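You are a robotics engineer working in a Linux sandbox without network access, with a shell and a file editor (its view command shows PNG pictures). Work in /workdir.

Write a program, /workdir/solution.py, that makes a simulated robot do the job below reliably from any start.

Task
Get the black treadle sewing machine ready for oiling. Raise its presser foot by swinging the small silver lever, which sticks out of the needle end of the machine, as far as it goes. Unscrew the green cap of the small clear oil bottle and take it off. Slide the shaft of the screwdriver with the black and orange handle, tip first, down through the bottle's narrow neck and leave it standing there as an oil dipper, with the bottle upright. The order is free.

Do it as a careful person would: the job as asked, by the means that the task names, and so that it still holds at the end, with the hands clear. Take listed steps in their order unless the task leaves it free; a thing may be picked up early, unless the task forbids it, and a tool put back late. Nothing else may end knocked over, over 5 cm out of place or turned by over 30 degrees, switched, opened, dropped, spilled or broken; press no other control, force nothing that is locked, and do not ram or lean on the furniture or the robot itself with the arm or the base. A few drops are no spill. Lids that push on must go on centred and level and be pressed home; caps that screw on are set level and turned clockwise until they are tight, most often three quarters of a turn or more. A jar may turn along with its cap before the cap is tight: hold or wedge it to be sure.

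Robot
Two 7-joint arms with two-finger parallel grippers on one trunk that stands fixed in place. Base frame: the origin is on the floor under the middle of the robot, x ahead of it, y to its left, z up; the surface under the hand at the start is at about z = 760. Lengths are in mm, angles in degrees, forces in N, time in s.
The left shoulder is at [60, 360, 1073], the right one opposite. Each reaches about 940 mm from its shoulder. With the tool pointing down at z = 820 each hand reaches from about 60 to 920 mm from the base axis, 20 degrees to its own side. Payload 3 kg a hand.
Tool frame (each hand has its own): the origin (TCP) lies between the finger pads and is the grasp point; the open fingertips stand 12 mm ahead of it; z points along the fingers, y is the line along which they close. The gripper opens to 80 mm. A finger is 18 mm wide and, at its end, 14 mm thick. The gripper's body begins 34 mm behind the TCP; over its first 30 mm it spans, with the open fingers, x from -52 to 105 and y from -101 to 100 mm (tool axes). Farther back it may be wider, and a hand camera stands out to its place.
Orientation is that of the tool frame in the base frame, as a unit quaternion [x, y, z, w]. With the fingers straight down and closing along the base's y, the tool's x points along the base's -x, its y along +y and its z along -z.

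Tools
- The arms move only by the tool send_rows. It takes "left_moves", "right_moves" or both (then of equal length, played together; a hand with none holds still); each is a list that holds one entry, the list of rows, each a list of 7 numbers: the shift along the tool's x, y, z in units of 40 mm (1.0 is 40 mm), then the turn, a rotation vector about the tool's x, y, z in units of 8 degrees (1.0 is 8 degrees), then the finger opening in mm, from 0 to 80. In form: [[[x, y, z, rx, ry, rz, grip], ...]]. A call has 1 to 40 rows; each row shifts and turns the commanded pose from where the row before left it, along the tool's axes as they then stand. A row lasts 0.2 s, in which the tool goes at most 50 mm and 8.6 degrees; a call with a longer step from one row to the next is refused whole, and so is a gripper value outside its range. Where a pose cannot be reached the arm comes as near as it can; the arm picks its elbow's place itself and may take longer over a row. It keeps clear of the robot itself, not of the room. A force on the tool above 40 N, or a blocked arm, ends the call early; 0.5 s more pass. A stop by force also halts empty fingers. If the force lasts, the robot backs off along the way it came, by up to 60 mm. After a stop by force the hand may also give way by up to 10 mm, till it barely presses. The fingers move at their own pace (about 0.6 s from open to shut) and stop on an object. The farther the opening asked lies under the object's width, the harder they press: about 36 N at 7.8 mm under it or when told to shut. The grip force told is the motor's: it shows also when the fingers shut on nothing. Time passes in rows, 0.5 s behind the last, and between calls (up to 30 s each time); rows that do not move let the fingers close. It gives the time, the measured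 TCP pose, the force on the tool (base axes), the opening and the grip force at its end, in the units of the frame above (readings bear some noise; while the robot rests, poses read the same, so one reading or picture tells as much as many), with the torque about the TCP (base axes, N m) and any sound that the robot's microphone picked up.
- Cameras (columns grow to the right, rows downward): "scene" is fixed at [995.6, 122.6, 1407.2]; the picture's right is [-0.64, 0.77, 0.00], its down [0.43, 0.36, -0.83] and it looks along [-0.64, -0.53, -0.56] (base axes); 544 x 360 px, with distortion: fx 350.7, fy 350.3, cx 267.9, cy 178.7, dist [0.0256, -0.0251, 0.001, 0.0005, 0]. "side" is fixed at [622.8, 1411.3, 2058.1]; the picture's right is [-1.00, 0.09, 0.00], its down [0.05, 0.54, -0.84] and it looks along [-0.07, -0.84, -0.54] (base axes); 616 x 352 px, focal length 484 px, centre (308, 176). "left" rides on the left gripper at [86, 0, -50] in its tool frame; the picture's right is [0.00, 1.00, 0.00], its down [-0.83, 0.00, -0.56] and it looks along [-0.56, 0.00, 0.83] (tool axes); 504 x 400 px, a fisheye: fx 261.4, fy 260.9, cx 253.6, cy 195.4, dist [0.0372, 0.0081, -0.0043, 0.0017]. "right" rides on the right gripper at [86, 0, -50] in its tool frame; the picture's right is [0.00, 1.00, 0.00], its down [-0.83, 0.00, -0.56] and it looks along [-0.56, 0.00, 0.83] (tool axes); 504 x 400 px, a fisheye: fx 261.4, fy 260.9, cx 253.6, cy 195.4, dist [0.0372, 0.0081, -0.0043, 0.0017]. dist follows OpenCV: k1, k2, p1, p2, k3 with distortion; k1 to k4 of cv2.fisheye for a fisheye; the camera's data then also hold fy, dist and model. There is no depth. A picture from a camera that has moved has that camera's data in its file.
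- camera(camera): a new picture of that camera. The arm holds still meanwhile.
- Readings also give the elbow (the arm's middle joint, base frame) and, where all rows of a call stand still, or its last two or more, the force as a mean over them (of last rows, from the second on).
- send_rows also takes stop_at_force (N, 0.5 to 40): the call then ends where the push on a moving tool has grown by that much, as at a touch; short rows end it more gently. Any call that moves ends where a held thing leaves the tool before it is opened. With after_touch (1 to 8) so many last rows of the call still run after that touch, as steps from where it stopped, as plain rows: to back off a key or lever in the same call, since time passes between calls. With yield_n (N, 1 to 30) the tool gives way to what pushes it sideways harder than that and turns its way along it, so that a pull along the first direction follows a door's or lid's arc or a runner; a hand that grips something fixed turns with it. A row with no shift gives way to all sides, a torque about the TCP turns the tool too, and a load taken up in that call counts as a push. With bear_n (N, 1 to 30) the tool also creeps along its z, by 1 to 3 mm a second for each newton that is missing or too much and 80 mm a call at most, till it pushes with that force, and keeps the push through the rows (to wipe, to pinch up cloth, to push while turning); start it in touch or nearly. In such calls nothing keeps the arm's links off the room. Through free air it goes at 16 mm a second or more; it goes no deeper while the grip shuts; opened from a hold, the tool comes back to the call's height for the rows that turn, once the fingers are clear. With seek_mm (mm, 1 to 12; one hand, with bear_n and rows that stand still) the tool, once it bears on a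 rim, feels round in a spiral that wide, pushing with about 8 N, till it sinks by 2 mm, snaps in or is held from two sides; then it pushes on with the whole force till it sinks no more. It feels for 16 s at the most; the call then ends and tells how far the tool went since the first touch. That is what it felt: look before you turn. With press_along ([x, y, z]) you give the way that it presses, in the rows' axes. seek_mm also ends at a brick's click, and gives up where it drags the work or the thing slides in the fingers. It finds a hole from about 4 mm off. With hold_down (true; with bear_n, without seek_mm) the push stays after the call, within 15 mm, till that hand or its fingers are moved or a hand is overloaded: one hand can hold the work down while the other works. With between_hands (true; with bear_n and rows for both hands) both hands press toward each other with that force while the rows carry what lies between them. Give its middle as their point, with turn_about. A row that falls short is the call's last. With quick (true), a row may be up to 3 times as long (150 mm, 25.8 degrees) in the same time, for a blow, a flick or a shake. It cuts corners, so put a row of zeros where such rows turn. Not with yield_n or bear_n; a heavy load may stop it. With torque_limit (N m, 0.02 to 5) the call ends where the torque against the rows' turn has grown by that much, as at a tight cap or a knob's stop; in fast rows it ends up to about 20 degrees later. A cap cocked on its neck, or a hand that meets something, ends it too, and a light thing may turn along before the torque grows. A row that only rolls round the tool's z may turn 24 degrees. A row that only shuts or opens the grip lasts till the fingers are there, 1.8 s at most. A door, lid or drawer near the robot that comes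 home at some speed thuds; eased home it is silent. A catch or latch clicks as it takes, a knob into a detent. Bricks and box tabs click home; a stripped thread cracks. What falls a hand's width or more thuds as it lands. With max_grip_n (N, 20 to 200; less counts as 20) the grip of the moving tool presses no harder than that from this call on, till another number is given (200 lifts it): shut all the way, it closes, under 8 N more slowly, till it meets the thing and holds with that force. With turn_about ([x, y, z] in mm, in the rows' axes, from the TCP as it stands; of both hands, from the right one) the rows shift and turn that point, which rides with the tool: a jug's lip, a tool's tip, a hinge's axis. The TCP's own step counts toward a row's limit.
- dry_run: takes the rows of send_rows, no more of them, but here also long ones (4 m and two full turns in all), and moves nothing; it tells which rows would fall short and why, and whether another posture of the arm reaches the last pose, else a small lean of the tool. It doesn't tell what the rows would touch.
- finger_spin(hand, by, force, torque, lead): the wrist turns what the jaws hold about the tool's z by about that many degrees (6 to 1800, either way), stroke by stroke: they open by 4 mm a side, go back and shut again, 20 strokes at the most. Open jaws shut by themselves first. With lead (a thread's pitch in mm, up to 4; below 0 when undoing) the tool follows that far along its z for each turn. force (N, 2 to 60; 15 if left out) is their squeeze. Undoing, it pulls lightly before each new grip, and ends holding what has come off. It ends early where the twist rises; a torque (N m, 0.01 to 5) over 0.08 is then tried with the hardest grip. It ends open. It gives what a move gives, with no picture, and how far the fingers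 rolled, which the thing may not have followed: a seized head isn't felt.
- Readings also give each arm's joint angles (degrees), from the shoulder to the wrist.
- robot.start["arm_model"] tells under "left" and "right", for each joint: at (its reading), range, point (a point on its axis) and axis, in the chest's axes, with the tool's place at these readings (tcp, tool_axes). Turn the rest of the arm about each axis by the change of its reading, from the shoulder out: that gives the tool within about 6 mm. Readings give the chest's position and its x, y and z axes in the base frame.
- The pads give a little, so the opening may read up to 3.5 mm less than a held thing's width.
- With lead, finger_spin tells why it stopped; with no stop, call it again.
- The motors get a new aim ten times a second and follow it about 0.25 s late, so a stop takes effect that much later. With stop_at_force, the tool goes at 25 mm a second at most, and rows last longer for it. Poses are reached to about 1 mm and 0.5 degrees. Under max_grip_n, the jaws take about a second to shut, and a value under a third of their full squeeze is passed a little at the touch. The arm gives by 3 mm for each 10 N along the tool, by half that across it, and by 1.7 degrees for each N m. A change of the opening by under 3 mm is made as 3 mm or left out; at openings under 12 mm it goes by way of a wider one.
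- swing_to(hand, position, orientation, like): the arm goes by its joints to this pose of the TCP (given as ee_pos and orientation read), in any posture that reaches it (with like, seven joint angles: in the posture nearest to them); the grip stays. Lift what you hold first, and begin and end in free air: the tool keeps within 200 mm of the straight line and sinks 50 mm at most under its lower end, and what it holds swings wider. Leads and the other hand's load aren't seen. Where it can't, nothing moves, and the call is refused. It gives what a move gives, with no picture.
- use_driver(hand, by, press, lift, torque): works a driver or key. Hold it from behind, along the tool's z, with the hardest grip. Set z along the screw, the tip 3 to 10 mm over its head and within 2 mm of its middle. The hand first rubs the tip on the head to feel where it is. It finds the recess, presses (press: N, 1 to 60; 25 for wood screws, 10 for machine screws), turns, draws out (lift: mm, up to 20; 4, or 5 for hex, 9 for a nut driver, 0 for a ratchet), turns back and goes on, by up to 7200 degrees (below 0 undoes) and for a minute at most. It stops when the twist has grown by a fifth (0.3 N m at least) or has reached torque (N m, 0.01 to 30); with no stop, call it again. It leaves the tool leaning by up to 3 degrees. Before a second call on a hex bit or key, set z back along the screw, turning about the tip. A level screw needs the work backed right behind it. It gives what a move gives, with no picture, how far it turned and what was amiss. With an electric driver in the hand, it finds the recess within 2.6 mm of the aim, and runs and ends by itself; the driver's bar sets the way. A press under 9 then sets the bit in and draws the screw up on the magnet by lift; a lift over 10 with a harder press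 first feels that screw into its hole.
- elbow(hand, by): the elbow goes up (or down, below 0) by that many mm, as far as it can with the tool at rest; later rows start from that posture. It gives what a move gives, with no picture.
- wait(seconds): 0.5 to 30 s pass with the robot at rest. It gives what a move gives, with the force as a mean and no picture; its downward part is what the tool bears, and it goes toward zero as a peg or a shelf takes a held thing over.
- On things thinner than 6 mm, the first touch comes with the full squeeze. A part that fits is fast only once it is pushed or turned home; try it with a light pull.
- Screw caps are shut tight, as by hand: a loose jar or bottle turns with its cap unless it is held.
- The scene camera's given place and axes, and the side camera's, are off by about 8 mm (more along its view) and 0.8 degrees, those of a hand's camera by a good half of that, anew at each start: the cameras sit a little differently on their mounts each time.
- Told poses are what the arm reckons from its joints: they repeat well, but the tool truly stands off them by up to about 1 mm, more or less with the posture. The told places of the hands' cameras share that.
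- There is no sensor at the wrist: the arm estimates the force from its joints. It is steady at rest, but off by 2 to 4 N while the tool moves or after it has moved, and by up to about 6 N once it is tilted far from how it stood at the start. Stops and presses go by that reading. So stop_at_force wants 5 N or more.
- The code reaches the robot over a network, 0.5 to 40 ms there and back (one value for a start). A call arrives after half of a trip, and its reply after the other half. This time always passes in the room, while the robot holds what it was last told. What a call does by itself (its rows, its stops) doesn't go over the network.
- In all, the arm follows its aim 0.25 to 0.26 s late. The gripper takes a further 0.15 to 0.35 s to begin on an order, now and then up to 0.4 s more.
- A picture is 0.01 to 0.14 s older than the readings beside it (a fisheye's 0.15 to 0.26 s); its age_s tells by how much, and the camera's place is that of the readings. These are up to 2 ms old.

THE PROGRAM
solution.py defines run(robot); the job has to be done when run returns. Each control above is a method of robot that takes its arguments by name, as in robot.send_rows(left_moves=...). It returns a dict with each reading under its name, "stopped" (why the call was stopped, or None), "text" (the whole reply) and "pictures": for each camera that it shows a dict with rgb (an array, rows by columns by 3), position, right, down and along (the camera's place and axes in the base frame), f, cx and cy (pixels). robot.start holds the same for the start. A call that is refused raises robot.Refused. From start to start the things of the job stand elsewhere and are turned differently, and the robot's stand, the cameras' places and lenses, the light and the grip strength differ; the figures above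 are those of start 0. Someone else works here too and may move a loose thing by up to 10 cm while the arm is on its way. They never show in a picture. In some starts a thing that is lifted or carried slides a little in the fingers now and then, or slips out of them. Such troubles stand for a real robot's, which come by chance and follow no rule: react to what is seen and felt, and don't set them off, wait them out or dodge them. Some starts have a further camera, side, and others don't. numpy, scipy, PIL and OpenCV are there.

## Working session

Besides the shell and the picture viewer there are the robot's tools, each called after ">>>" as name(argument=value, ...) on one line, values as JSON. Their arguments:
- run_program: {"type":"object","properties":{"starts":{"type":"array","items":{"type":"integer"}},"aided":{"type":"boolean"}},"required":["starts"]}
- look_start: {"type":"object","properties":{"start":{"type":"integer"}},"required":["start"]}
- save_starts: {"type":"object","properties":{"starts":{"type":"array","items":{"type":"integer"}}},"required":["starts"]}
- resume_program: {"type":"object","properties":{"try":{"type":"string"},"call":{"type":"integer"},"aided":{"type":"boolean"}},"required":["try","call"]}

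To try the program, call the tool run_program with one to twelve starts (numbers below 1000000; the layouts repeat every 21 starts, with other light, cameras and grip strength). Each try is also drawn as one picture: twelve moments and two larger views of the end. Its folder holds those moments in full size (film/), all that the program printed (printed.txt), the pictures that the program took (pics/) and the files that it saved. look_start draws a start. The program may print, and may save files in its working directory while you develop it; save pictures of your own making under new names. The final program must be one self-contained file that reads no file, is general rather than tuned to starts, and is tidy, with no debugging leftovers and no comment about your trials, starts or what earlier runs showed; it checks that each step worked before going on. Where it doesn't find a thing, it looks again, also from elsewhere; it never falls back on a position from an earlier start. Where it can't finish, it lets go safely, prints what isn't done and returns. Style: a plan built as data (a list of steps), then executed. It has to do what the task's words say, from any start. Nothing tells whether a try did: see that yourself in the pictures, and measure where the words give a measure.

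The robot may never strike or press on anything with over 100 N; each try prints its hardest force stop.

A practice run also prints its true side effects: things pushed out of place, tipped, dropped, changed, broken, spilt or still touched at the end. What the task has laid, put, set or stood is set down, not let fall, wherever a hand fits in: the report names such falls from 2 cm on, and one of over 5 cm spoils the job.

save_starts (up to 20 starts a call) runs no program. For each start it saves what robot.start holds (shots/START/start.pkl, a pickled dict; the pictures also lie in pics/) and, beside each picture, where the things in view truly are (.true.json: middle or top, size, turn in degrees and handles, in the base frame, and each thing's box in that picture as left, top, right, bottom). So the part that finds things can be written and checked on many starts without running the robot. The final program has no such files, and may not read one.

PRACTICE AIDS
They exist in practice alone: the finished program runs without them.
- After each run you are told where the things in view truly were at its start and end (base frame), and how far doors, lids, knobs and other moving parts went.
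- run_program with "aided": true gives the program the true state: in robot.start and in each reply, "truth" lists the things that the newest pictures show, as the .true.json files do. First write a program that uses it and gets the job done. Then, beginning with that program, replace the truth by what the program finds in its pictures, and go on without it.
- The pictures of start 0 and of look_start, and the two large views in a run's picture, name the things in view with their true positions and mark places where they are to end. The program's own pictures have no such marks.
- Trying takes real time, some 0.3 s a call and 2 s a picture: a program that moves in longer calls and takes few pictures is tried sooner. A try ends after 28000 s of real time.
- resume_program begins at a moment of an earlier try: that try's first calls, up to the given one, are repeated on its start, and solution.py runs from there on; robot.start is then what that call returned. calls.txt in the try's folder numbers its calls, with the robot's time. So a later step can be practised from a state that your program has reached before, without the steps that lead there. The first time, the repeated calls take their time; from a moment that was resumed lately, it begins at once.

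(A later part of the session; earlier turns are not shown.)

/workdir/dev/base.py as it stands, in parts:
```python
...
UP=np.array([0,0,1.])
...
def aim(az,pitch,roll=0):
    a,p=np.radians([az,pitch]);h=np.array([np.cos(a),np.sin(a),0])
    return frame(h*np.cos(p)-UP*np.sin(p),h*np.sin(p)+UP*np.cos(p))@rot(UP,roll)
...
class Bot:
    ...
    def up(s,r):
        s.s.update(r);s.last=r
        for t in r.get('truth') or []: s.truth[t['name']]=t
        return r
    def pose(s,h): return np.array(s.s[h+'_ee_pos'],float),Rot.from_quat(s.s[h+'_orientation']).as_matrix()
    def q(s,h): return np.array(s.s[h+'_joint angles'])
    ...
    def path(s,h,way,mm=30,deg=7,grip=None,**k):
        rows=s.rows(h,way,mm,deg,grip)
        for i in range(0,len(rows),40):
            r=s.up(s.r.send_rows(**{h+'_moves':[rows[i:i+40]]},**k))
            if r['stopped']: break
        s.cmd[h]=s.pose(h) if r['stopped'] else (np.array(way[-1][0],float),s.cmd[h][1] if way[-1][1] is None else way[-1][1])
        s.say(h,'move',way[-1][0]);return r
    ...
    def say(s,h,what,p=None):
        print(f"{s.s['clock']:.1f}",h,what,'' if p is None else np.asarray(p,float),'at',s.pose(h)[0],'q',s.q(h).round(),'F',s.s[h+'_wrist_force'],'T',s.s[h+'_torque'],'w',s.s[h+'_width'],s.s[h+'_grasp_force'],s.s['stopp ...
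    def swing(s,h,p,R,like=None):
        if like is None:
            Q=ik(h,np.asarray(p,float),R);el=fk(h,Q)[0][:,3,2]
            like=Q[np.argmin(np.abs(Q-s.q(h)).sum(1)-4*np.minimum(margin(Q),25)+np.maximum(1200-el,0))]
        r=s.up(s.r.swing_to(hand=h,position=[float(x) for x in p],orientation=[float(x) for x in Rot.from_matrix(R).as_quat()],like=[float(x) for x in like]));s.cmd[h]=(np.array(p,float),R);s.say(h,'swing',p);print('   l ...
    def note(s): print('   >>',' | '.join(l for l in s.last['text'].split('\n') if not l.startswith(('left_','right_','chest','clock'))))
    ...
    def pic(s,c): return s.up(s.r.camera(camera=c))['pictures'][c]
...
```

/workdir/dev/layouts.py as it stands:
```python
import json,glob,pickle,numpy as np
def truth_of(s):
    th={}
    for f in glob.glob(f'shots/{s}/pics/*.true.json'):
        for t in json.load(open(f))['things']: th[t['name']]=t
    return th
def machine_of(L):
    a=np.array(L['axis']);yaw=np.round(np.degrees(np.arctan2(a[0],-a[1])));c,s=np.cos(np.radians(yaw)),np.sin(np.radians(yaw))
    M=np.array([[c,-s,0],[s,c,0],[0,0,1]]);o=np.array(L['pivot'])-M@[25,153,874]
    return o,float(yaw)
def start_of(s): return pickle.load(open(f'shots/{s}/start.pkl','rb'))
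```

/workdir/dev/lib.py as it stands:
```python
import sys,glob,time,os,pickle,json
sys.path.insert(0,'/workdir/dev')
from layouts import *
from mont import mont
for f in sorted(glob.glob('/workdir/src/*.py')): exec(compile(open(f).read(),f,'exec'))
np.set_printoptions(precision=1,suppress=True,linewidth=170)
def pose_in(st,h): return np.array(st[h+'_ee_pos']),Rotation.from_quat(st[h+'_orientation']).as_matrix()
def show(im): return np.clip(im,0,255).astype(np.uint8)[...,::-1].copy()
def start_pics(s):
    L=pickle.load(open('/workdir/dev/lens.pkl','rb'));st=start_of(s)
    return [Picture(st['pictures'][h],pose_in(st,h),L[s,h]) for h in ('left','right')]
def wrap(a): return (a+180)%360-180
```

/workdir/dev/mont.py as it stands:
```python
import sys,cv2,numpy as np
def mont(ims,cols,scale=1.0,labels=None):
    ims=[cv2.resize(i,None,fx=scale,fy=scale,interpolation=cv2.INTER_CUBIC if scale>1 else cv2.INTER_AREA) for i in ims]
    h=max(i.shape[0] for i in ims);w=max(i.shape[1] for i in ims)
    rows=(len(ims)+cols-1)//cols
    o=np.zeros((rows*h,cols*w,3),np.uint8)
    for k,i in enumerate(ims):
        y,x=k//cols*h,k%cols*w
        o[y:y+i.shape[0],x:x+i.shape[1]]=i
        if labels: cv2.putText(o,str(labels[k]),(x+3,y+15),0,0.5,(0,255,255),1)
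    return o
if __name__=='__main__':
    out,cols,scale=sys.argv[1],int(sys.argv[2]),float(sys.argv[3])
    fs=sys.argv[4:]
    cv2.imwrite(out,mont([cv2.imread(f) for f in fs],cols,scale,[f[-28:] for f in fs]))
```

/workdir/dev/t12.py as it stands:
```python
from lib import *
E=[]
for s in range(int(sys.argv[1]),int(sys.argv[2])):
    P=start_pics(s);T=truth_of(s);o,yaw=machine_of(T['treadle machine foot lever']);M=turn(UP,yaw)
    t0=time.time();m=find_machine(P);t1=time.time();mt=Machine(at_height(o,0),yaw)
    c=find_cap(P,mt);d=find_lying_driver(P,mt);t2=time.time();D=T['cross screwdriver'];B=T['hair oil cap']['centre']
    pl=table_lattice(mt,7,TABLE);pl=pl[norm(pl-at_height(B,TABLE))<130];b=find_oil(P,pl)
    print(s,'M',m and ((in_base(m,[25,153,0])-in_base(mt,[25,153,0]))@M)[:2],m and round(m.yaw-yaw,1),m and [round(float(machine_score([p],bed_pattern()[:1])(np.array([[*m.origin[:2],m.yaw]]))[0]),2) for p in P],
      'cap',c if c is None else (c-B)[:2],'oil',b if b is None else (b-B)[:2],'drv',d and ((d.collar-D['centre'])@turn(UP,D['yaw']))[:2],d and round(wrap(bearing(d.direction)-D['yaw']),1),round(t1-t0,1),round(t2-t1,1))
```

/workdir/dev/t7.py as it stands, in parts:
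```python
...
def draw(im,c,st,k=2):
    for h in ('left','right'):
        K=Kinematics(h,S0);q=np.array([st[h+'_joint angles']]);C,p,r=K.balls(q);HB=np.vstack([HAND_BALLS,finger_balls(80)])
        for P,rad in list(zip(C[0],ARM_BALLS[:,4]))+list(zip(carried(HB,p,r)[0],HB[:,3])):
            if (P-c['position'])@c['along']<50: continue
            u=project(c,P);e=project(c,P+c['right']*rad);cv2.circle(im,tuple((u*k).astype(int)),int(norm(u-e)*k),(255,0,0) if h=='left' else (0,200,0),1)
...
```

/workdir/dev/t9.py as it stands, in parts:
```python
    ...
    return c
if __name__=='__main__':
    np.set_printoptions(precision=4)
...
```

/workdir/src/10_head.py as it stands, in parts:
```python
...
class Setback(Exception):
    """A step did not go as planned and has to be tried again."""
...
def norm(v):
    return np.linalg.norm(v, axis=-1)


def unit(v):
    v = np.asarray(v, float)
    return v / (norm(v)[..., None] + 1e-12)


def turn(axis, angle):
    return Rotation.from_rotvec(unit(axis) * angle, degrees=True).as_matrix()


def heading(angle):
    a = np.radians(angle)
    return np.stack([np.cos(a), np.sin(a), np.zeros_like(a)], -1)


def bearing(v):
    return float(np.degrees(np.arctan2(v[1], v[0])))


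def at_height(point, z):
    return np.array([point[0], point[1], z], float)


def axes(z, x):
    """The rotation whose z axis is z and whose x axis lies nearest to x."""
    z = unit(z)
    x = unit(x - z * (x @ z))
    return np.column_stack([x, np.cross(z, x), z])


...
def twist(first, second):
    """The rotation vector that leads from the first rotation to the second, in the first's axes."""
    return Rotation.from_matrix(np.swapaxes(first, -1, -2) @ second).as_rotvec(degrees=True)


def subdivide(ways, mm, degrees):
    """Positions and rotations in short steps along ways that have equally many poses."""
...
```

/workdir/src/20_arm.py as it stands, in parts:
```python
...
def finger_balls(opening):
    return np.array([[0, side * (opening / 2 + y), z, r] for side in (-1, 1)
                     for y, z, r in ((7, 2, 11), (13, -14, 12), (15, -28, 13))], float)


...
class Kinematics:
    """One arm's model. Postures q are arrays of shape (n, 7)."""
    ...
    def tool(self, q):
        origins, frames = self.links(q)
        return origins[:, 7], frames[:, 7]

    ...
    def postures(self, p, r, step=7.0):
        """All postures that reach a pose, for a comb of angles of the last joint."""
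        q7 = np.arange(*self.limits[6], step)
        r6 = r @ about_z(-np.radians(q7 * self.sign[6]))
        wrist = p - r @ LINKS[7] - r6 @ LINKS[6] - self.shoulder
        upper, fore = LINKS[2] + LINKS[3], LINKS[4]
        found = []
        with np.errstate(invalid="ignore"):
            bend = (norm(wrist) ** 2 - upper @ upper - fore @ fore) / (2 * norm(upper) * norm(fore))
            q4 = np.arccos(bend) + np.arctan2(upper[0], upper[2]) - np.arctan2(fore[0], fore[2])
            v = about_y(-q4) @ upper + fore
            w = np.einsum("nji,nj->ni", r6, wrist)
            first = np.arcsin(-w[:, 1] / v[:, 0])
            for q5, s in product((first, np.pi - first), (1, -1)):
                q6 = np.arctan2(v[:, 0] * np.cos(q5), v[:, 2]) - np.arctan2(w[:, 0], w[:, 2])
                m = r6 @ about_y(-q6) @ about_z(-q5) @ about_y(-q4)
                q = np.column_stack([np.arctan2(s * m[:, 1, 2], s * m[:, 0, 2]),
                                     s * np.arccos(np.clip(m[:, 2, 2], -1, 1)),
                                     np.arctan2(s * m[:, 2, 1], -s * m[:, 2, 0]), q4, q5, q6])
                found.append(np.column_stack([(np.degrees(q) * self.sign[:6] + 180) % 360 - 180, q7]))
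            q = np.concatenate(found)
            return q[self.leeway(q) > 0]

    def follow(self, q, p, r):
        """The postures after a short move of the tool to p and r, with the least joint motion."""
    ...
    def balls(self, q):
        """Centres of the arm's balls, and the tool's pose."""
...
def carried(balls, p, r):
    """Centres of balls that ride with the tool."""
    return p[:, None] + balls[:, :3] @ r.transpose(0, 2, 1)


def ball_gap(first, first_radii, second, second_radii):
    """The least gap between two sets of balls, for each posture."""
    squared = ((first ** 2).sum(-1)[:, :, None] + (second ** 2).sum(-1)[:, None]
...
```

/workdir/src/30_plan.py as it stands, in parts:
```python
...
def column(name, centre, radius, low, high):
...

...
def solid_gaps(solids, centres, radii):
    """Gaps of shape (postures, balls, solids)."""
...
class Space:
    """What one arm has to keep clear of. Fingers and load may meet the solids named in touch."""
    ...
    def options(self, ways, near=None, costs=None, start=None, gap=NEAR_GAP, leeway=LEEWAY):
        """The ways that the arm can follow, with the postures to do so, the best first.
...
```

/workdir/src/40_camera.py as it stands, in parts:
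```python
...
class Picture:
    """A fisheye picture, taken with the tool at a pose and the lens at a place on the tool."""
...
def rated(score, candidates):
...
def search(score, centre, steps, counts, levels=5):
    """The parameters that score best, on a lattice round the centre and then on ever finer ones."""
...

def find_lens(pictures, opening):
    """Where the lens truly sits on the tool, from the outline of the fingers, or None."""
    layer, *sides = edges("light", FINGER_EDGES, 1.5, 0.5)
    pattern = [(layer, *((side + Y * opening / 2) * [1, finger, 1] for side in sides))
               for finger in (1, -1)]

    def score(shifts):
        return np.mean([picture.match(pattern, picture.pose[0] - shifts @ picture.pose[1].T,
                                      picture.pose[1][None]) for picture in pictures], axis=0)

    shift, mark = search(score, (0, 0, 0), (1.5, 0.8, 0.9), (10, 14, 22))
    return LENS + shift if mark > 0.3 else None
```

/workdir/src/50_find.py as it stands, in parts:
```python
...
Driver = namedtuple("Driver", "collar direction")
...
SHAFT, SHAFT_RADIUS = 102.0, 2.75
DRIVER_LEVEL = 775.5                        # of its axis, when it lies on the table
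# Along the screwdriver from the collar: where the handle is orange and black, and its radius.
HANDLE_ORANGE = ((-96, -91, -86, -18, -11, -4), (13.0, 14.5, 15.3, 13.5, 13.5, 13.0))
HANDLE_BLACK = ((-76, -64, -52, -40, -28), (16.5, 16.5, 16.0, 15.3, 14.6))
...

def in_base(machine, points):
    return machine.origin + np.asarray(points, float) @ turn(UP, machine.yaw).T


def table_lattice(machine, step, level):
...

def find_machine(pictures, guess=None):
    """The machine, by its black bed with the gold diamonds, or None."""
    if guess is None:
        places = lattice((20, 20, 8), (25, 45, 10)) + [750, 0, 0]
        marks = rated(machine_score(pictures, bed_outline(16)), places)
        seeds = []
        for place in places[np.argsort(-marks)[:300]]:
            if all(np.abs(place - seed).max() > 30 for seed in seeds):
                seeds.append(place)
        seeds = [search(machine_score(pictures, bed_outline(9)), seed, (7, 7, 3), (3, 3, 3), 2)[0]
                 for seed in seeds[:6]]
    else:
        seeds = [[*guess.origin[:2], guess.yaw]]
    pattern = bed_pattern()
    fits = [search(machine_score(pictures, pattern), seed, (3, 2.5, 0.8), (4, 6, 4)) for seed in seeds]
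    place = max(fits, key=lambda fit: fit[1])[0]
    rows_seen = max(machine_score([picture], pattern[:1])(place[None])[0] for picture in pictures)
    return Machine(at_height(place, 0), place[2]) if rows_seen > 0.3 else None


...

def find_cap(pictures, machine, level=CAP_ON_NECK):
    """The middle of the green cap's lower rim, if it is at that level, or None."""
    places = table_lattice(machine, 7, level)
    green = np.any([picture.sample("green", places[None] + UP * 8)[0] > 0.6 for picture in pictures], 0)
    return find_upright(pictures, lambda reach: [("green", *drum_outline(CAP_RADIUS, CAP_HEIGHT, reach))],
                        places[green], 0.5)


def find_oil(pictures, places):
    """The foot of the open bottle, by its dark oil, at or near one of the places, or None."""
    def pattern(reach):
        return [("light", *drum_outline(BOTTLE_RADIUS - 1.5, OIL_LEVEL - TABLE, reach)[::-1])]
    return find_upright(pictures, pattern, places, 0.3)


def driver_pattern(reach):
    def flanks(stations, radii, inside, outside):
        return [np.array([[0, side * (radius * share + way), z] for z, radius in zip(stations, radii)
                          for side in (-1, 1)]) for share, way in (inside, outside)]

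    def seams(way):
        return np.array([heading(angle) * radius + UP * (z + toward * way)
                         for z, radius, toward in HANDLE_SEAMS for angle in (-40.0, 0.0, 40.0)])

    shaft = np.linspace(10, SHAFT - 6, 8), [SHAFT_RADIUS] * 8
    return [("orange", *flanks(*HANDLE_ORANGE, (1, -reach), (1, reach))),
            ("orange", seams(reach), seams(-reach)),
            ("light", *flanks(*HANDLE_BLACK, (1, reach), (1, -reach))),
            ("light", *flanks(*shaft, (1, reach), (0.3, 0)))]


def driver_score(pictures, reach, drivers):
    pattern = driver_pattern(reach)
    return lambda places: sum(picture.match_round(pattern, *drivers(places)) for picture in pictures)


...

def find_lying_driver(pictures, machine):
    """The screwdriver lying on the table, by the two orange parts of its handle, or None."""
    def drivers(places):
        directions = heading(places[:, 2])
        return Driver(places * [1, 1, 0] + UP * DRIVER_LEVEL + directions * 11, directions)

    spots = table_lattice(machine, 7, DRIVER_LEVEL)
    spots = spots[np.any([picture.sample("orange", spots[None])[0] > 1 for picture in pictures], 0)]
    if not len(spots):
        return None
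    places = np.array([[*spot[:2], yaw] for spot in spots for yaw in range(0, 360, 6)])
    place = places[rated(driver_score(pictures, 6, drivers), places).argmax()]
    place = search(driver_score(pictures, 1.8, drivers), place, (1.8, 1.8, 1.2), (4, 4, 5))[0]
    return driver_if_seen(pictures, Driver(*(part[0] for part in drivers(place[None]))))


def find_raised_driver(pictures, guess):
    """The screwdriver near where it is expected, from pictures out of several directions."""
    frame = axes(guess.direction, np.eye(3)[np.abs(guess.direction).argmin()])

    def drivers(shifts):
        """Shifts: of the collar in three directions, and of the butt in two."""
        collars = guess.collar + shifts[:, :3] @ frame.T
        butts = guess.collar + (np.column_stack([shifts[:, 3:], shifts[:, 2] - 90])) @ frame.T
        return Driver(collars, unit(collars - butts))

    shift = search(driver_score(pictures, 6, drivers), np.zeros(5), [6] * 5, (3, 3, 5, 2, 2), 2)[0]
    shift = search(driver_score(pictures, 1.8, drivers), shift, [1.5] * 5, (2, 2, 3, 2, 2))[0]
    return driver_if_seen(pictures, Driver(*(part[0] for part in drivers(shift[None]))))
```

View /workdir/view/a.png

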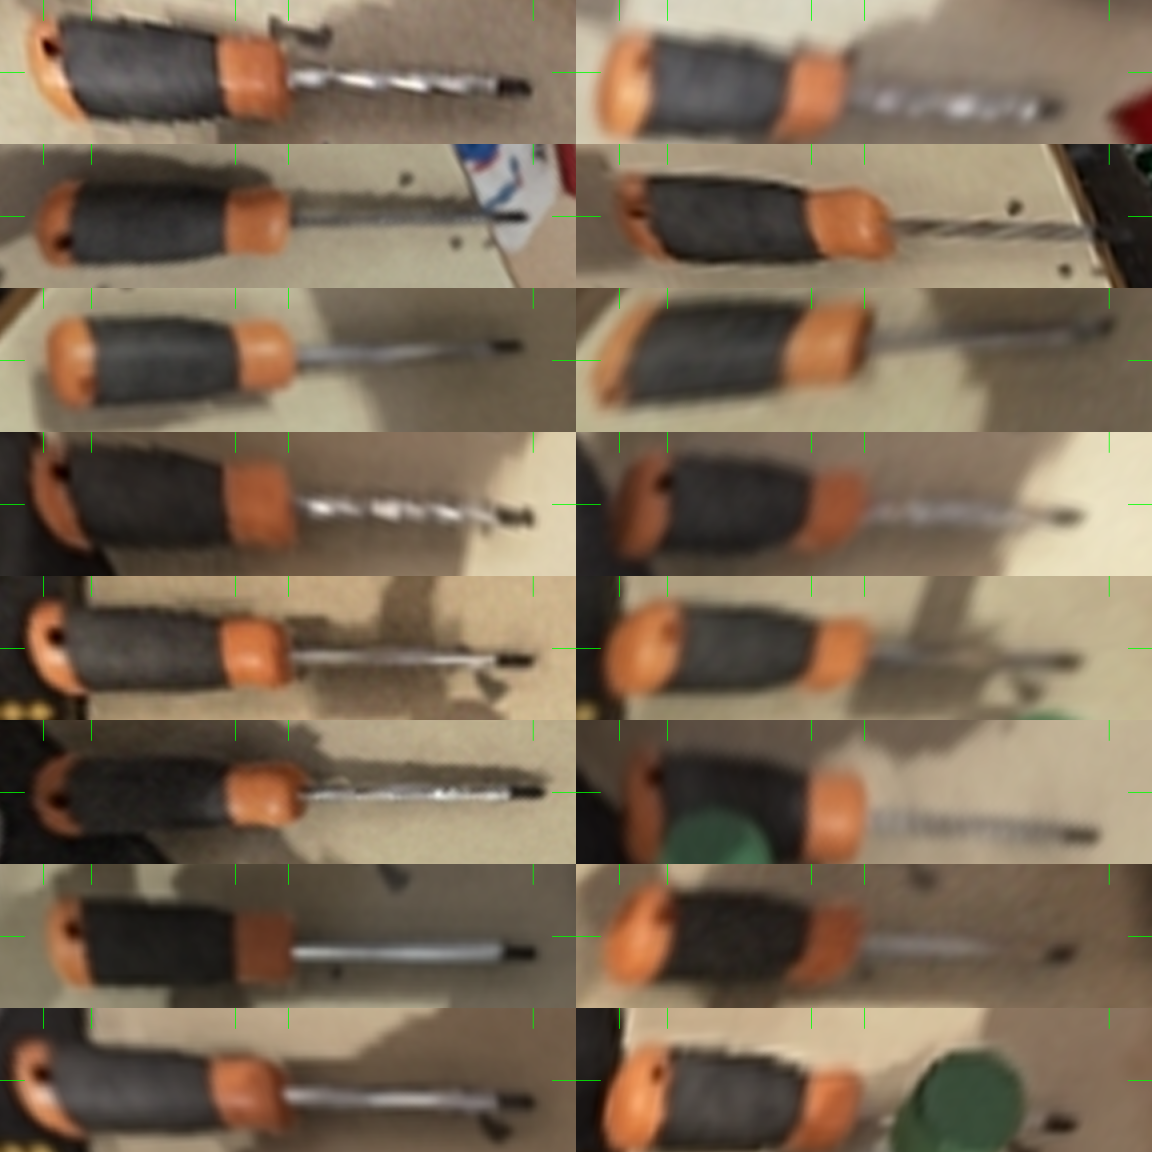

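```bash
cd /workdir; python3 - <<'E'
s=open('src/50_find.py').read()
a=s.index('HANDLE_ORANGE =');b=s.index('def in_base')
s=s[:a]+'''HANDLE_ORANGE = ((-97, -93, -90, -21, -14, -7), (12.0, 14.0, 15.0, 13.0, 13.5, 13.2))
HANDLE_BLACK = ((-80, -68, -56, -44, -32), (16.0, 17.0, 17.0, 15.5, 13.8))
HANDLE_SEAMS = ((-87, 15.3, -1), (-26, 13.2, 1))


'''+s[b:]
a=s.index('    shaft = np.linspace');b=s.index('def driver_score')
s=s[:a]+'''    shaft = np.linspace(10, 80, 8), [SHAFT_RADIUS] * 8
    tip = (91, 94, 97), [SHAFT_RADIUS] * 3
    return [("orange", *flanks(*HANDLE_ORANGE, (1, -reach), (1, reach))),
            ("orange", seams(reach), seams(-reach)),
            ("light", *flanks(*HANDLE_BLACK, (1, reach), (1, -reach))),
            ("gold", *flanks(*shaft, (1, reach), (0.3, 0))),
            ("light", *flanks(*tip, (1, reach), (0, 0)))]


'''+s[b:]
s=s.replace('''        directions = heading(places[:, 2])
        return Driver(places * [1, 1, 0] + UP * DRIVER_LEVEL + directions * 11, directions)''','''        directions = unit(heading(places[:, 2]) - UP * DRIVER_SLOPE)
        return Driver(places * [1, 1, 0] + UP * DRIVER_LEVEL + directions * 13, directions)''')
s=s.replace('''DRIVER_LEVEL = 775.5                        # of its axis, when it lies on the table''','''DRIVER_LEVEL, DRIVER_SLOPE = 773.5, 0.035   # of its axis at the collar, when it lies on the table''')
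s=s.replace('''    place = places[rated(driver_score(pictures, 6, drivers), places).argmax()]
    place = search(driver_score(pictures, 1.8, drivers), place, (1.8, 1.8, 1.2), (4, 4, 5))[0]
''','''    place = places[rated(driver_score(pictures, 6, drivers), places).argmax()]
    reversed_place = place - heading(place[2]) * 81 + UP * 180
    place = max((search(driver_score(pictures, 2, drivers), seed, (1.8, 1.8, 1.2), (5, 5, 7))
                 for seed in (place, reversed_place)), key=lambda fit: fit[1])[0]
''')
open('src/50_find.py','w').write(s)
E
python3 dev/t12.py 0 20 > /tmp/a & python3 dev/t12.py 20 40 > /tmp/b; wait; cat /tmp/a /tmp/b | sed 's/.*drv//' | paste - - - - ; python3 - <<'E'
import sys;sys.path.insert(0,'dev')
from lib import *
for s in range(21):
    T=truth_of(s);o,yaw=machine_of(T['treadle machine foot lever']);M=turn(UP,yaw);D=T['cross screwdriver'];c=(D['centre']-o)@M;t=heading(D['yaw']-yaw)
    print(s,int(yaw),'robot',(-o@M)[:2].round(),'bottle',((T['hair oil bottle']['centre']-o)@M)[:2].round(),'butt',(c-t*102)[:2].round(),'tip',(c+t*102)[:2].round())
E
```

```text
 [-1.4  2.2] -0.2 1.5 0.2	 [0.9 6.3] 1.3 1.4 0.3	 [-106.7   -6.2] -172.7 1.3 0.4	 [-0.1  2.5] 0.4 1.3 0.2
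 [-0.4 -2.3] -1.2 1.2 0.1	 [-6.2 -0.5] -0.3 1.3 0.3	 [4.4 0.4] -0.4 1.2 0.7	 [-1.1  0. ] 0.4 1.4 0.6
 [1.5 3.3] 0.5 1.4 0.2	 [-1.7  0.6] -0.2 1.3 0.5	 [ 1.7 -1.9] -0.8 1.4 0.2	 None None 1.2 0.7
 [-0.5  0.3] 0.7 1.3 0.3	 [-0.6  1.1] 0.6 1.2 0.3	 [-1.3 -3. ] -3.0 1.4 0.2	 [-2.   2.2] 0.1 1.3 0.2
 [3.8 2.3] -2.1 1.3 0.3	 [ 1.4 -1.7] 1.1 1.4 0.1	 [ 3.2 -0.9] -2.4 1.3 0.2	 [-0.3 -0.1] -0.4 1.5 0.3
 [-0.6  2.6] 1.1 1.4 0.2	 [-2.7  1.5] 1.0 1.4 0.3	 None None 1.3 0.3	 [2.2 3.6] 0.3 1.4 0.3
 [ 1.5 -1.3] -0.8 1.3 0.2	 [-2.3  0.1] -1.0 1.4 0.2	 [-5.4 -4. ] 0.1 1.3 0.2	 None None 1.4 0.6
 [-4.5 -0.4] 0.1 1.4 0.2	 [0.2 6.4] 0.3 1.3 0.7	 None None 1.2 0.4	 [-0.8 -0.8] -1.2 1.2 0.2
 [-0.7  2.5] -0.0 1.3 0.3	 [-1.6  0.6] 1.0 1.2 0.1	 [1.3 6.9] -0.4 1.5 0.5	 [2.6 0.9] -0.4 1.3 0.2
 [-1.5  1.6] 0.0 1.3 0.2	 [2.  3.3] -2.4 1.4 0.3	 [-1.7  1.2] 0.1 1.3 0.3	 [ -3. -14.] -2.4 1.5 0.3
0 -45 robot [-785.   55.] bottle [-165.  109.] butt [-31. 252.] tip [-145.  421.]
1 45 robot [-785.  605.] bottle [-143.  210.] butt [-29. 282.] tip [-209.  378.]
2 0 robot [-835.  305.] bottle [-169.  119.] butt [-111.  217.] tip [-107.  421.]
3 0 robot [-835.  305.] bottle [-141.  220.] butt [-108.  373.] tip [-294.  291.]
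4 -45 robot [-785.  -45.] bottle [-143.   24.] butt [-262.  369.] tip [-108.  235.]
5 45 robot [-785.  605.] bottle [-228.  119.] butt [-296.  271.] tip [-94. 246.]
6 0 robot [-835.  405.] bottle [-153.  -11.] butt [-17. 345.] tip [-191.  239.]
7 0 robot [-835.  305.] bottle [-202.   10.] butt [-242.  277.] tip [-88. 411.]
8 0 robot [-835.  305.] bottle [-223.   20.] butt [-152.  180.] tip [-218.  372.]
9 45 robot [-836.  605.] bottle [-227.  132.] butt [ -3. 173.] tip [-120.  340.]
10 0 robot [-835.  305.] bottle [-146.  161.] butt [-147.  417.] tip [-229.  231.]
11 0 robot [-835.  305.] bottle [-198.  -22.] butt [-233.  179.] tip [-157.  369.]
12 -45 robot [-785.  -45.] bottle [-166.   64.] butt [-28. 174.] tip [-124.  354.]
13 0 robot [-835.  305.] bottle [-182.  225.] butt [-59. 174.] tip [-63. 378.]
14 0 robot [-835.  305.] bottle [-239.    3.] butt [-222.  356.] tip [-18. 364.]
15 0 robot [-785.   55.] bottle [-203.   -1.] butt [-206.  344.] tip [ -6. 386.]
16 0 robot [-835.  305.] bottle [-180.   89.] butt [-37. 177.] tip [-179.  323.]
17 0 robot [-785.  -45.] bottle [-140.  129.] butt [-190.  235.] tip [ -6. 321.]
18 0 robot [-835.  305.] bottle [-135.   53.] butt [-191.  301.] tip [-19. 189.]
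19 0 robot [-835.  305.] bottle [-162.  292.] butt [-235.  407.] tip [-235.  203.]
20 0 robot [-835.  -95.] bottle [-220.   94.] butt [-50. 242.] tip [-208.  370.]
```

```bash
cd /workdir; cat > dev/x1.py <<'E'
def run(robot):
    b=Bot(robot)
    b.say('right','start')
    for k in range(9):
        r=b.up(robot.finger_spin(hand='right',by=-60,force=30,lead=-3,torque=1.5));b.say('right','spin');b.note()
        if r['stopped'] and 'come off' in r['stopped']: break
    st=robot.start
    c=b.pic('left');p,R=b.pose('left');print('told lens',np.round(R.T@(c['position']-p),2).tolist())
    c=b.pic('right');p,R=b.pose('right');print('told lens',np.round(R.T@(c['position']-p),2).tolist())
E
cat dev/base.py dev/x1.py > solution.py
```

```text
(no output)
```

>>> resume_program(try="006_start2", call=16)

```text
start 2: the program ran to its end; ended at 112 s after 11 calls; force stops 0; side effects: hair oil bottle is still touched; picture: runs/010_start2/film.png
truly, at the start (base frame, mm): treadle machine foot lever middle [815.0, -148.0, 885.0], turned to 0.0 degrees (shut 0.0, open 50.0); hair oil bottle middle [666.0, -186.0, 835.0], turned 40.0 degrees; cross screwdriver middle [726.0, 14.0, 775.0], turned 89.0 degrees; thread cop middle [654.0, -446.0, 921.0], turned -90.0 degrees; thread cop middle [609.0, -468.0, 921.0], turned -90.0 degrees; hair oil cap middle [666.0, -186.0, 908.0], turned 40.0 degrees; thread cop middle [650.0, -496.0, 921.0], turned -90.0 degrees; thread cop middle [610.0, -463.0, 876.0], turned -90.0 degrees; thread cop middle [658.0, -448.0, 876.0], turned -90.0 degrees; tall plastic jar middle [638.0, -470.0, 887.0], turned -90.0 degrees; thread cop middle [646.0, -498.0, 876.0], turned -90.0 degrees; thread cop middle [611.0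, -459.0, 831.0], turned -90.0 degrees; thread cop middle [661.0, -452.0, 831.0], turned -90.0 degrees; thread cop middle [642.0, -498.0, 831.0], turned -90.0 degrees; treadle machine hand wheel middle [845.0, -501.0, 919.0], turned to 0.0 degrees (shut 0.0, open 360.0); treadle machine needle bar middle [830.0, -185.0, 881.0], slid to 0.0 (shut 0.0, open 28.0)
truly, at the end (base frame, mm): treadle machine foot lever middle [815.0, -148.0, 885.0], turned to 0.0 degrees (shut 0.0, open 50.0); hair oil bottle middle [666.0, -185.0, 835.0], turned 38.0 degrees; cross screwdriver middle [726.0, 14.0, 775.0], turned 89.0 degrees; hair oil cap middle [666.0, -184.0, 911.0], turned -138.0 degrees; treadle machine needle bar middle [830.0, -185.0, 881.0], slid to 0.0 (shut 0.0, open 28.0); bobbin middle [770.0, -315.0, 771.0], turned -90.0 degrees; treadle machine presser foot middle [845.0, -185.0, 798.0], slid to 0.0 (shut 0.0, open 12.0); thread cop middle [654.0, -446.0, 921.0], turned -90.0 degrees; thread cop middle [658.0, -448.0, 876.0], turned -90.0 degrees; thread cop middle [661.0, -452.0, 831.0], turned -90.0 degrees; thread cop middle [663.0, -455.0, 786.0], turned -90.0 degrees; treadle machine stitch dial middle [802.0, -425.0, 839.0], turned to 0.0 degrees (shut 0.0, open 140.0); thread cop middle [613.0, -455.0, 786.0], turned -90.0 degrees; thread cop middle [611.0, -459.0, 831.0], turned -90.0 degrees; thread cop middle [610.0, -463.0, 876.0], turned -90.0 degrees; thread cop middle [609.0, -468.0, 921.0], turned -90.0 degrees
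truly, parts that move: treadle machine foot lever turns from 0 (shut) to 50 (open) degrees: 0 at the start, 0 to 0 on the way, 0 at the end; treadle machine hand wheel turns from 0 (shut) to 360 (open) degrees: 0 at the start, 0 to 0 on the way, 0 at the end; treadle machine needle bar slides from 0 (shut) to 28 (open) mm: 0 at the start, 0 to 0 on the way, 0 at the end; treadle machine presser foot slides from 0 (shut) to 12 (open) mm: 0 at the start, 0 to 0 on the way, 0 at the end; treadle machine stitch dial turns from 0 (shut) to 140 (open) degrees: 0 at the start, 0 to 0 on the way, 0 at the end
14.2 right start  at [ 665.7 -185.8  911.3] q [  6.  25.  11. 109.  -6.  46.  20.] F [-0.2, -0.4, -0.6] T [0.23, -0.11, 0.09] w 59.9 0.1 
21.1 right spin  at [ 666.  -186.   912.1] q [ -1.  26.  19. 109. -11.  47. -37.] F [-0.4, 0.4, -0.2] T [-0.23, -0.18, 0.01] w 50.2 0.0 
   >> fingers rolled: -60.0 | strokes: 1
27.8 right spin  at [ 666.3 -185.6  912.1] q [-10.  28.  28. 108. -17.  48. -93.] F [0.1, -1.6, -0.4] T [0.32, -0.07, 0.08] w 50.2 0.1 
   >> fingers rolled: -60.0 | strokes: 1
34.4 right spin  at [ 665.9 -185.7  912.8] q [ -19.   31.   38.  108.  -25.   50. -148.] F [-0.9, 0.0, -0.2] T [0.07, -0.09, 0.08] w 50.2 0.0 
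   >> fingers rolled: -60.0 | strokes: 1
41.0 right spin  at [ 665.8 -185.8  913.4] q [ -28.   35.   49.  107.  -33.   52. -203.] F [-0.2, 0.0, -1.0] T [0.12, 0.07, 0.11] w 50.2 0.1 
   >> fingers rolled: -60.0 | strokes: 1
55.2 right spin  at [ 665.  -185.7  914.2] q [ -28.   35.   48.  108.  -33.   52. -202.] F [-0.9, -0.9, -0.2] T [-0.09, -0.25, 0.04] w 50.2 0.1 
   >> fingers rolled: -60.0 | strokes: 1
69.3 right spin  at [ 664.8 -185.8  914.5] q [ -27.   35.   48.  108.  -32.   52. -202.] F [-0.3, -0.9, -0.6] T [0.06, 0.02, -0.07] w 50.0 0.0 
   >> fingers rolled: -60.0 | strokes: 1
83.5 right spin  at [ 664.6 -185.7  915. ] q [ -27.   34.   48.  108.  -32.   52. -201.] F [0.4, -0.7, -1.0] T [0.24, 0.05, 0.08] w 50.0 0.1 
   >> fingers rolled: -60.0 | strokes: 1
97.6 right spin  at [ 664.6 -185.4  915.6] q [ -27.   34.   48.  108.  -32.   52. -200.] F [0.1, 0.0, 0.1] T [0.09, 0.06, 0.0] w 48.9 0.0 
   >> fingers rolled: -60.0 | strokes: 1
111.7 right spin  at [ 664.6 -185.8  915.7] q [ -27.   34.   48.  108.  -31.   51. -200.] F [-0.9, -0.2, -0.4] T [0.15, -0.12, 0.08] w 49.1 0.0 
   >> fingers rolled: -60.0 | strokes: 1
told lens [87.14, -1.07, -50.74]
told lens [87.08, 0.72, -49.43]
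```

```bash
cd /workdir; cat > src/60_robot.py <<'E'
# ---------------------------------------------------------------------------------------------
# Driving the robot
# ---------------------------------------------------------------------------------------------

class Arm(Kinematics):
    """One arm of the robot: what it reads, what it was last told and what it holds."""

    def __init__(self, name, robot, readings):
        super().__init__(name, robot.start)
        self.robot, self.readings = robot, readings
        self.target = self.pose
        self.opening = OPEN
        self.lens = None
        self.rest = self.posture
        self.resting = True
        self.holds, self.load = None, NO_LOAD

    @property
    def pose(self):
        return (np.array(self.readings[self.name + "_ee_pos"], float),
                Rotation.from_quat(self.readings[self.name + "_orientation"]).as_matrix())

    @property
    def posture(self):
        return np.array(self.readings[self.name + "_joint angles"], float)

    @property
    def width(self):
        return self.readings[self.name + "_width"]

    def body(self, posture):
        """Centres and radii of all the balls of the arm, its hand and its load."""
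        centres, p, r = self.balls(posture[None])
        hand = np.vstack([HAND_BALLS, finger_balls(self.opening), self.load])
        return (np.vstack([centres[0], carried(hand, p, r)[0]]),
                np.concatenate([ARM_BALLS[:, 4], hand[:, 3]]))

    def call(self, control, **arguments):
        try:
            reply = getattr(self.robot, control)(**arguments)
        except self.robot.Refused as refusal:
            raise Setback(f"{control} was refused: {refusal}") from refusal
        self.readings.update(reply)
        return reply

    def send(self, rows, **guards):
        return self.call("send_rows", **{self.name + "_moves": [rows]}, **guards)["stopped"]

    def move(self, way, mm=25.0, degrees=7.0, **guards):
        """Goes straight from pose to pose in rows of this length; tells what stopped it, if any."""
        p, r = (part[0] for part in subdivide([[self.target, *way]], mm, degrees))
        rows = np.column_stack([np.einsum("nji,nj->ni", r[:-1], np.diff(p, axis=0)) / 40,
                                twist(r[:-1], r[1:]) / 8, np.full(len(p) - 1, self.opening)])
        for first in range(0, len(rows), 40):
            stopped = self.send(rows[first:first + 40].tolist(), **guards)
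            if stopped:
                self.target = self.pose
                return stopped
        self.target = way[-1]
        return None

    def glide(self, way, **pace):
        """A move through free air, which has to arrive."""
        for _ in range(2):
            stopped = self.move(way, **pace)
            if stopped:
                raise Setback(f"the {self.name} arm was stopped: {stopped}")
            p, r = self.pose
            if norm(p - way[-1][0]) < 2 and norm(twist(r, way[-1][1])) < 1:
                return
            self.target, way = self.pose, way[-1:]
        raise Setback(f"the {self.name} arm fell short of its aim")

    def shifted(self, shift):
        return self.target[0] + shift, self.target[1]

    def jaws(self, opening, force=200):
        self.opening = opening
        self.send([[0.0] * 6 + [float(opening)]] * 3, max_grip_n=force)

    def swing(self, posture):
        (p,), (r,) = self.tool(posture[None])
        stopped = self.call("swing_to", hand=self.name, position=p.tolist(), like=posture.tolist(),
                            orientation=Rotation.from_matrix(r).as_quat().tolist())["stopped"]
        self.target = self.pose if stopped else (p, r)
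        if stopped:
            raise Setback(f"the {self.name} arm was stopped: {stopped}")

    def picture(self):
        """A new picture, once the arm has stood still for longer than a picture's age."""
        self.call("wait", seconds=0.5)
        data = self.call("camera", camera=self.name)["pictures"][self.name]
        return Picture(data, self.pose, LENS if self.lens is None else self.lens)


# A way that an arm can go, with the posture that it starts and ends in.
Choice = namedtuple("Choice", "arm way first last merit index")


class Job:
    """The two arms, and what is known of the work place and of the work."""

    def __init__(self, robot):
        readings = dict(robot.start)
        self.arms = [Arm(name, robot, readings) for name in ("left", "right")]
        self.start_pictures = robot.start["pictures"]
        self.rng = np.random.default_rng(0)
        self.overview = []              # the pictures that the machine was found in
        self.machine = None
        self.bottle = None              # the middle of its foot
        self.bottle_home = None         # where it belongs, while it stands elsewhere
        self.cap = None                 # where it lies on the table
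        self.driver = None              # where it lies on the table
        self.grip = None                # the screwdriver in the frame of the tool that holds it
        self.lever_down = self.uncapped = self.dipped = self.checked = False

    def other(self, arm):
        return self.arms[self.arms[0] is arm]

    def holder_of(self, thing):
        return next((arm for arm in self.arms if arm.holds == thing), None)

    def solids(self):
        solids = [solid._replace(centre=in_base(self.machine, solid.centre), yaw=self.machine.yaw)
                  for solid in KEEP_OUT] + ROBOT_STAND
        if self.bottle is not None:
            solids += [column("bottle", self.bottle, BOTTLE_RADIUS + 1, TABLE, 870),
                       column("neck", self.bottle, CAP_RADIUS + 1, 870, 916)]
        if self.dipped:
            solids.append(column("dipper", self.bottle, 24, NECK_LEVEL, NECK_LEVEL + 108))
        if self.cap is not None:
            solids.append(column("cap", self.cap, CAP_RADIUS + 3, TABLE, TABLE + 15))
        if self.driver is not None:
            collar, direction = self.driver
            solids += [Solid("driver", collar + direction * along, np.array([half, 0]), radius, TABLE,
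                             high, bearing(direction))
                       for along, half, radius, high in ((-51, 35, 18, 793), (51, 51, 4, 778))]
        return solids

    def space(self, arm, opening=None, load=None, touch=(), without=(), other=None):
        """An idle other arm counts as being at rest, since it goes there before this one moves."""
        partner = self.other(arm)
        if other is None:
            other = partner.posture if partner.holds or partner.resting else partner.rest
        return Space(arm, [solid for solid in self.solids() if solid.name not in without],
                     partner.body(other), arm.opening if opening is None else opening,
                     arm.load if load is None else load, touch)

    def choices(self, arm, ways, costs=None, start=None, gap=NEAR_GAP, **space):
        """The best posture for each of the ways that the arm can follow, the best way first."""
        best = {}
        for index, postures, merit in self.space(arm, **space).options(ways, arm.posture, costs, start, gap):
            best.setdefault(index, Choice(arm, ways[index], postures[0], postures[-1], merit, index))
        return list(best.values())

    def swing_to(self, arm, posture, **space):
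        """Takes the arm to a posture by a free route; tells whether there was one."""
        route = self.space(arm, **space).route(arm.posture, posture, self.rng)
        if route is None:
            return False
        arm.resting = False
        for first, last in zip(route, route[1:]):
            for step in np.linspace(first, last, int(np.abs(last - first).max() / 50) + 2)[1:]:
                arm.swing(step)
        return True

    def send_to_rest(self, arm):
        if not arm.resting and not self.swing_to(arm, arm.rest, other=self.other(arm).posture):
            raise Setback(f"the {arm.name} arm has no free way to its rest")
        arm.resting = True

    def travel(self, choices, purpose):
        """Takes an arm to the start of the best choice that can be got to, and returns that one."""
        for choice in sorted(choices, key=lambda choice: -choice.merit)[:6]:
            partner = self.other(choice.arm)
            if not partner.holds:
                self.send_to_rest(partner)
            if self.swing_to(choice.arm, choice.first):
                return choice
        raise Setback(f"no arm has a free way to {purpose}")

    def check_way(self, arm, way, **space):
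        """Makes sure that the arm can go this way from the posture that it truly has."""
        free = self.space(arm, other=self.other(arm).posture, **space)
        if not free.options([[arm.target, *way]], start=arm.posture, gap=-4, leeway=4):
            raise Setback(f"the {arm.name} arm's way is not free")

    def views(self, arm, sights, distance, steepness, unlike=()):
        """Choices of poses from which the arm's camera has a clear view of the sights."""
        sights = np.reshape(sights, (-1, 3))
        middle = sights.mean(0)
        blinds = [solid for solid in self.solids()
                  if solid_gaps([solid], sights[None], np.full(len(sights), 12.0)).min() > 0]
        partner = self.other(arm)
        centres, radii = partner.body(partner.posture if partner.holds else partner.rest)
        ways, costs = [], []
        for azimuth, dip, farther in product(range(-120, 121, 20), steepness, (0, 70, 170)):
            along = aim(self.machine.yaw + azimuth, dip)[:, 2]
            eye = middle - along * (distance + farther)
            lines = np.linspace(sights + unit(eye - sights) * 25, eye, 14).reshape(1, -1, 3)
            width = np.full(lines.shape[1], 6.0)
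            if min(solid_gaps(blinds, lines, width).min(),
                   ball_gap(lines, width, centres[None], radii)[0]) < 0:
                continue
            likeness = max([abs(along @ unit(middle - seen)) for seen in unlike], default=0)
            for roll in (0, 90, 180, 270):
                r = aim(self.machine.yaw + azimuth, dip, roll) @ LENS_AXES.T
                ways.append([(eye - r @ arm.lens, r)])
                costs.append(farther / 5 + 120 * likeness ** 4)
        return self.choices(arm, ways, costs, gap=FREE_GAP) if ways else []

    def look(self, sights, distance=240, steepness=(45, 65), unlike=()):
        """A picture of the sights by a free hand, from another direction than those given."""
        free = [arm for arm in self.arms if not arm.holds]
        choices = [choice._replace(merit=choice.merit - 10 * arm.resting)
                   for arm in free for choice in self.views(arm, sights, distance, steepness, unlike)]
        return self.travel(choices, "a good view").arm.picture()

    def seek(self, name, find, pictures=(), near=None):
        """What `find` finds in the pictures at hand or else in new ones, taken from changing sides."""
        found, eyes = find(pictures) if pictures else None, []
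        spots = list(in_base(self.machine, [(-170, y, 800) for y in (260, 40, 400, 150)]))
        for spot in spots if near is None else [near, near, *spots]:
            if found is not None:
                break
            picture = self.look(spot, 300, unlike=eyes[-2:])
            found = find([picture])
            eyes.append(picture.eye)
        if found is None:
            raise Setback(f"the {name} is not to be seen")
        return found


E
cat > src/70_steps.py <<'E'
# ---------------------------------------------------------------------------------------------
# The steps: the machine
# ---------------------------------------------------------------------------------------------

LEVER_PIVOT = np.array([25.0, 161.0, 874.0])    # in the machine's frame, level with the push
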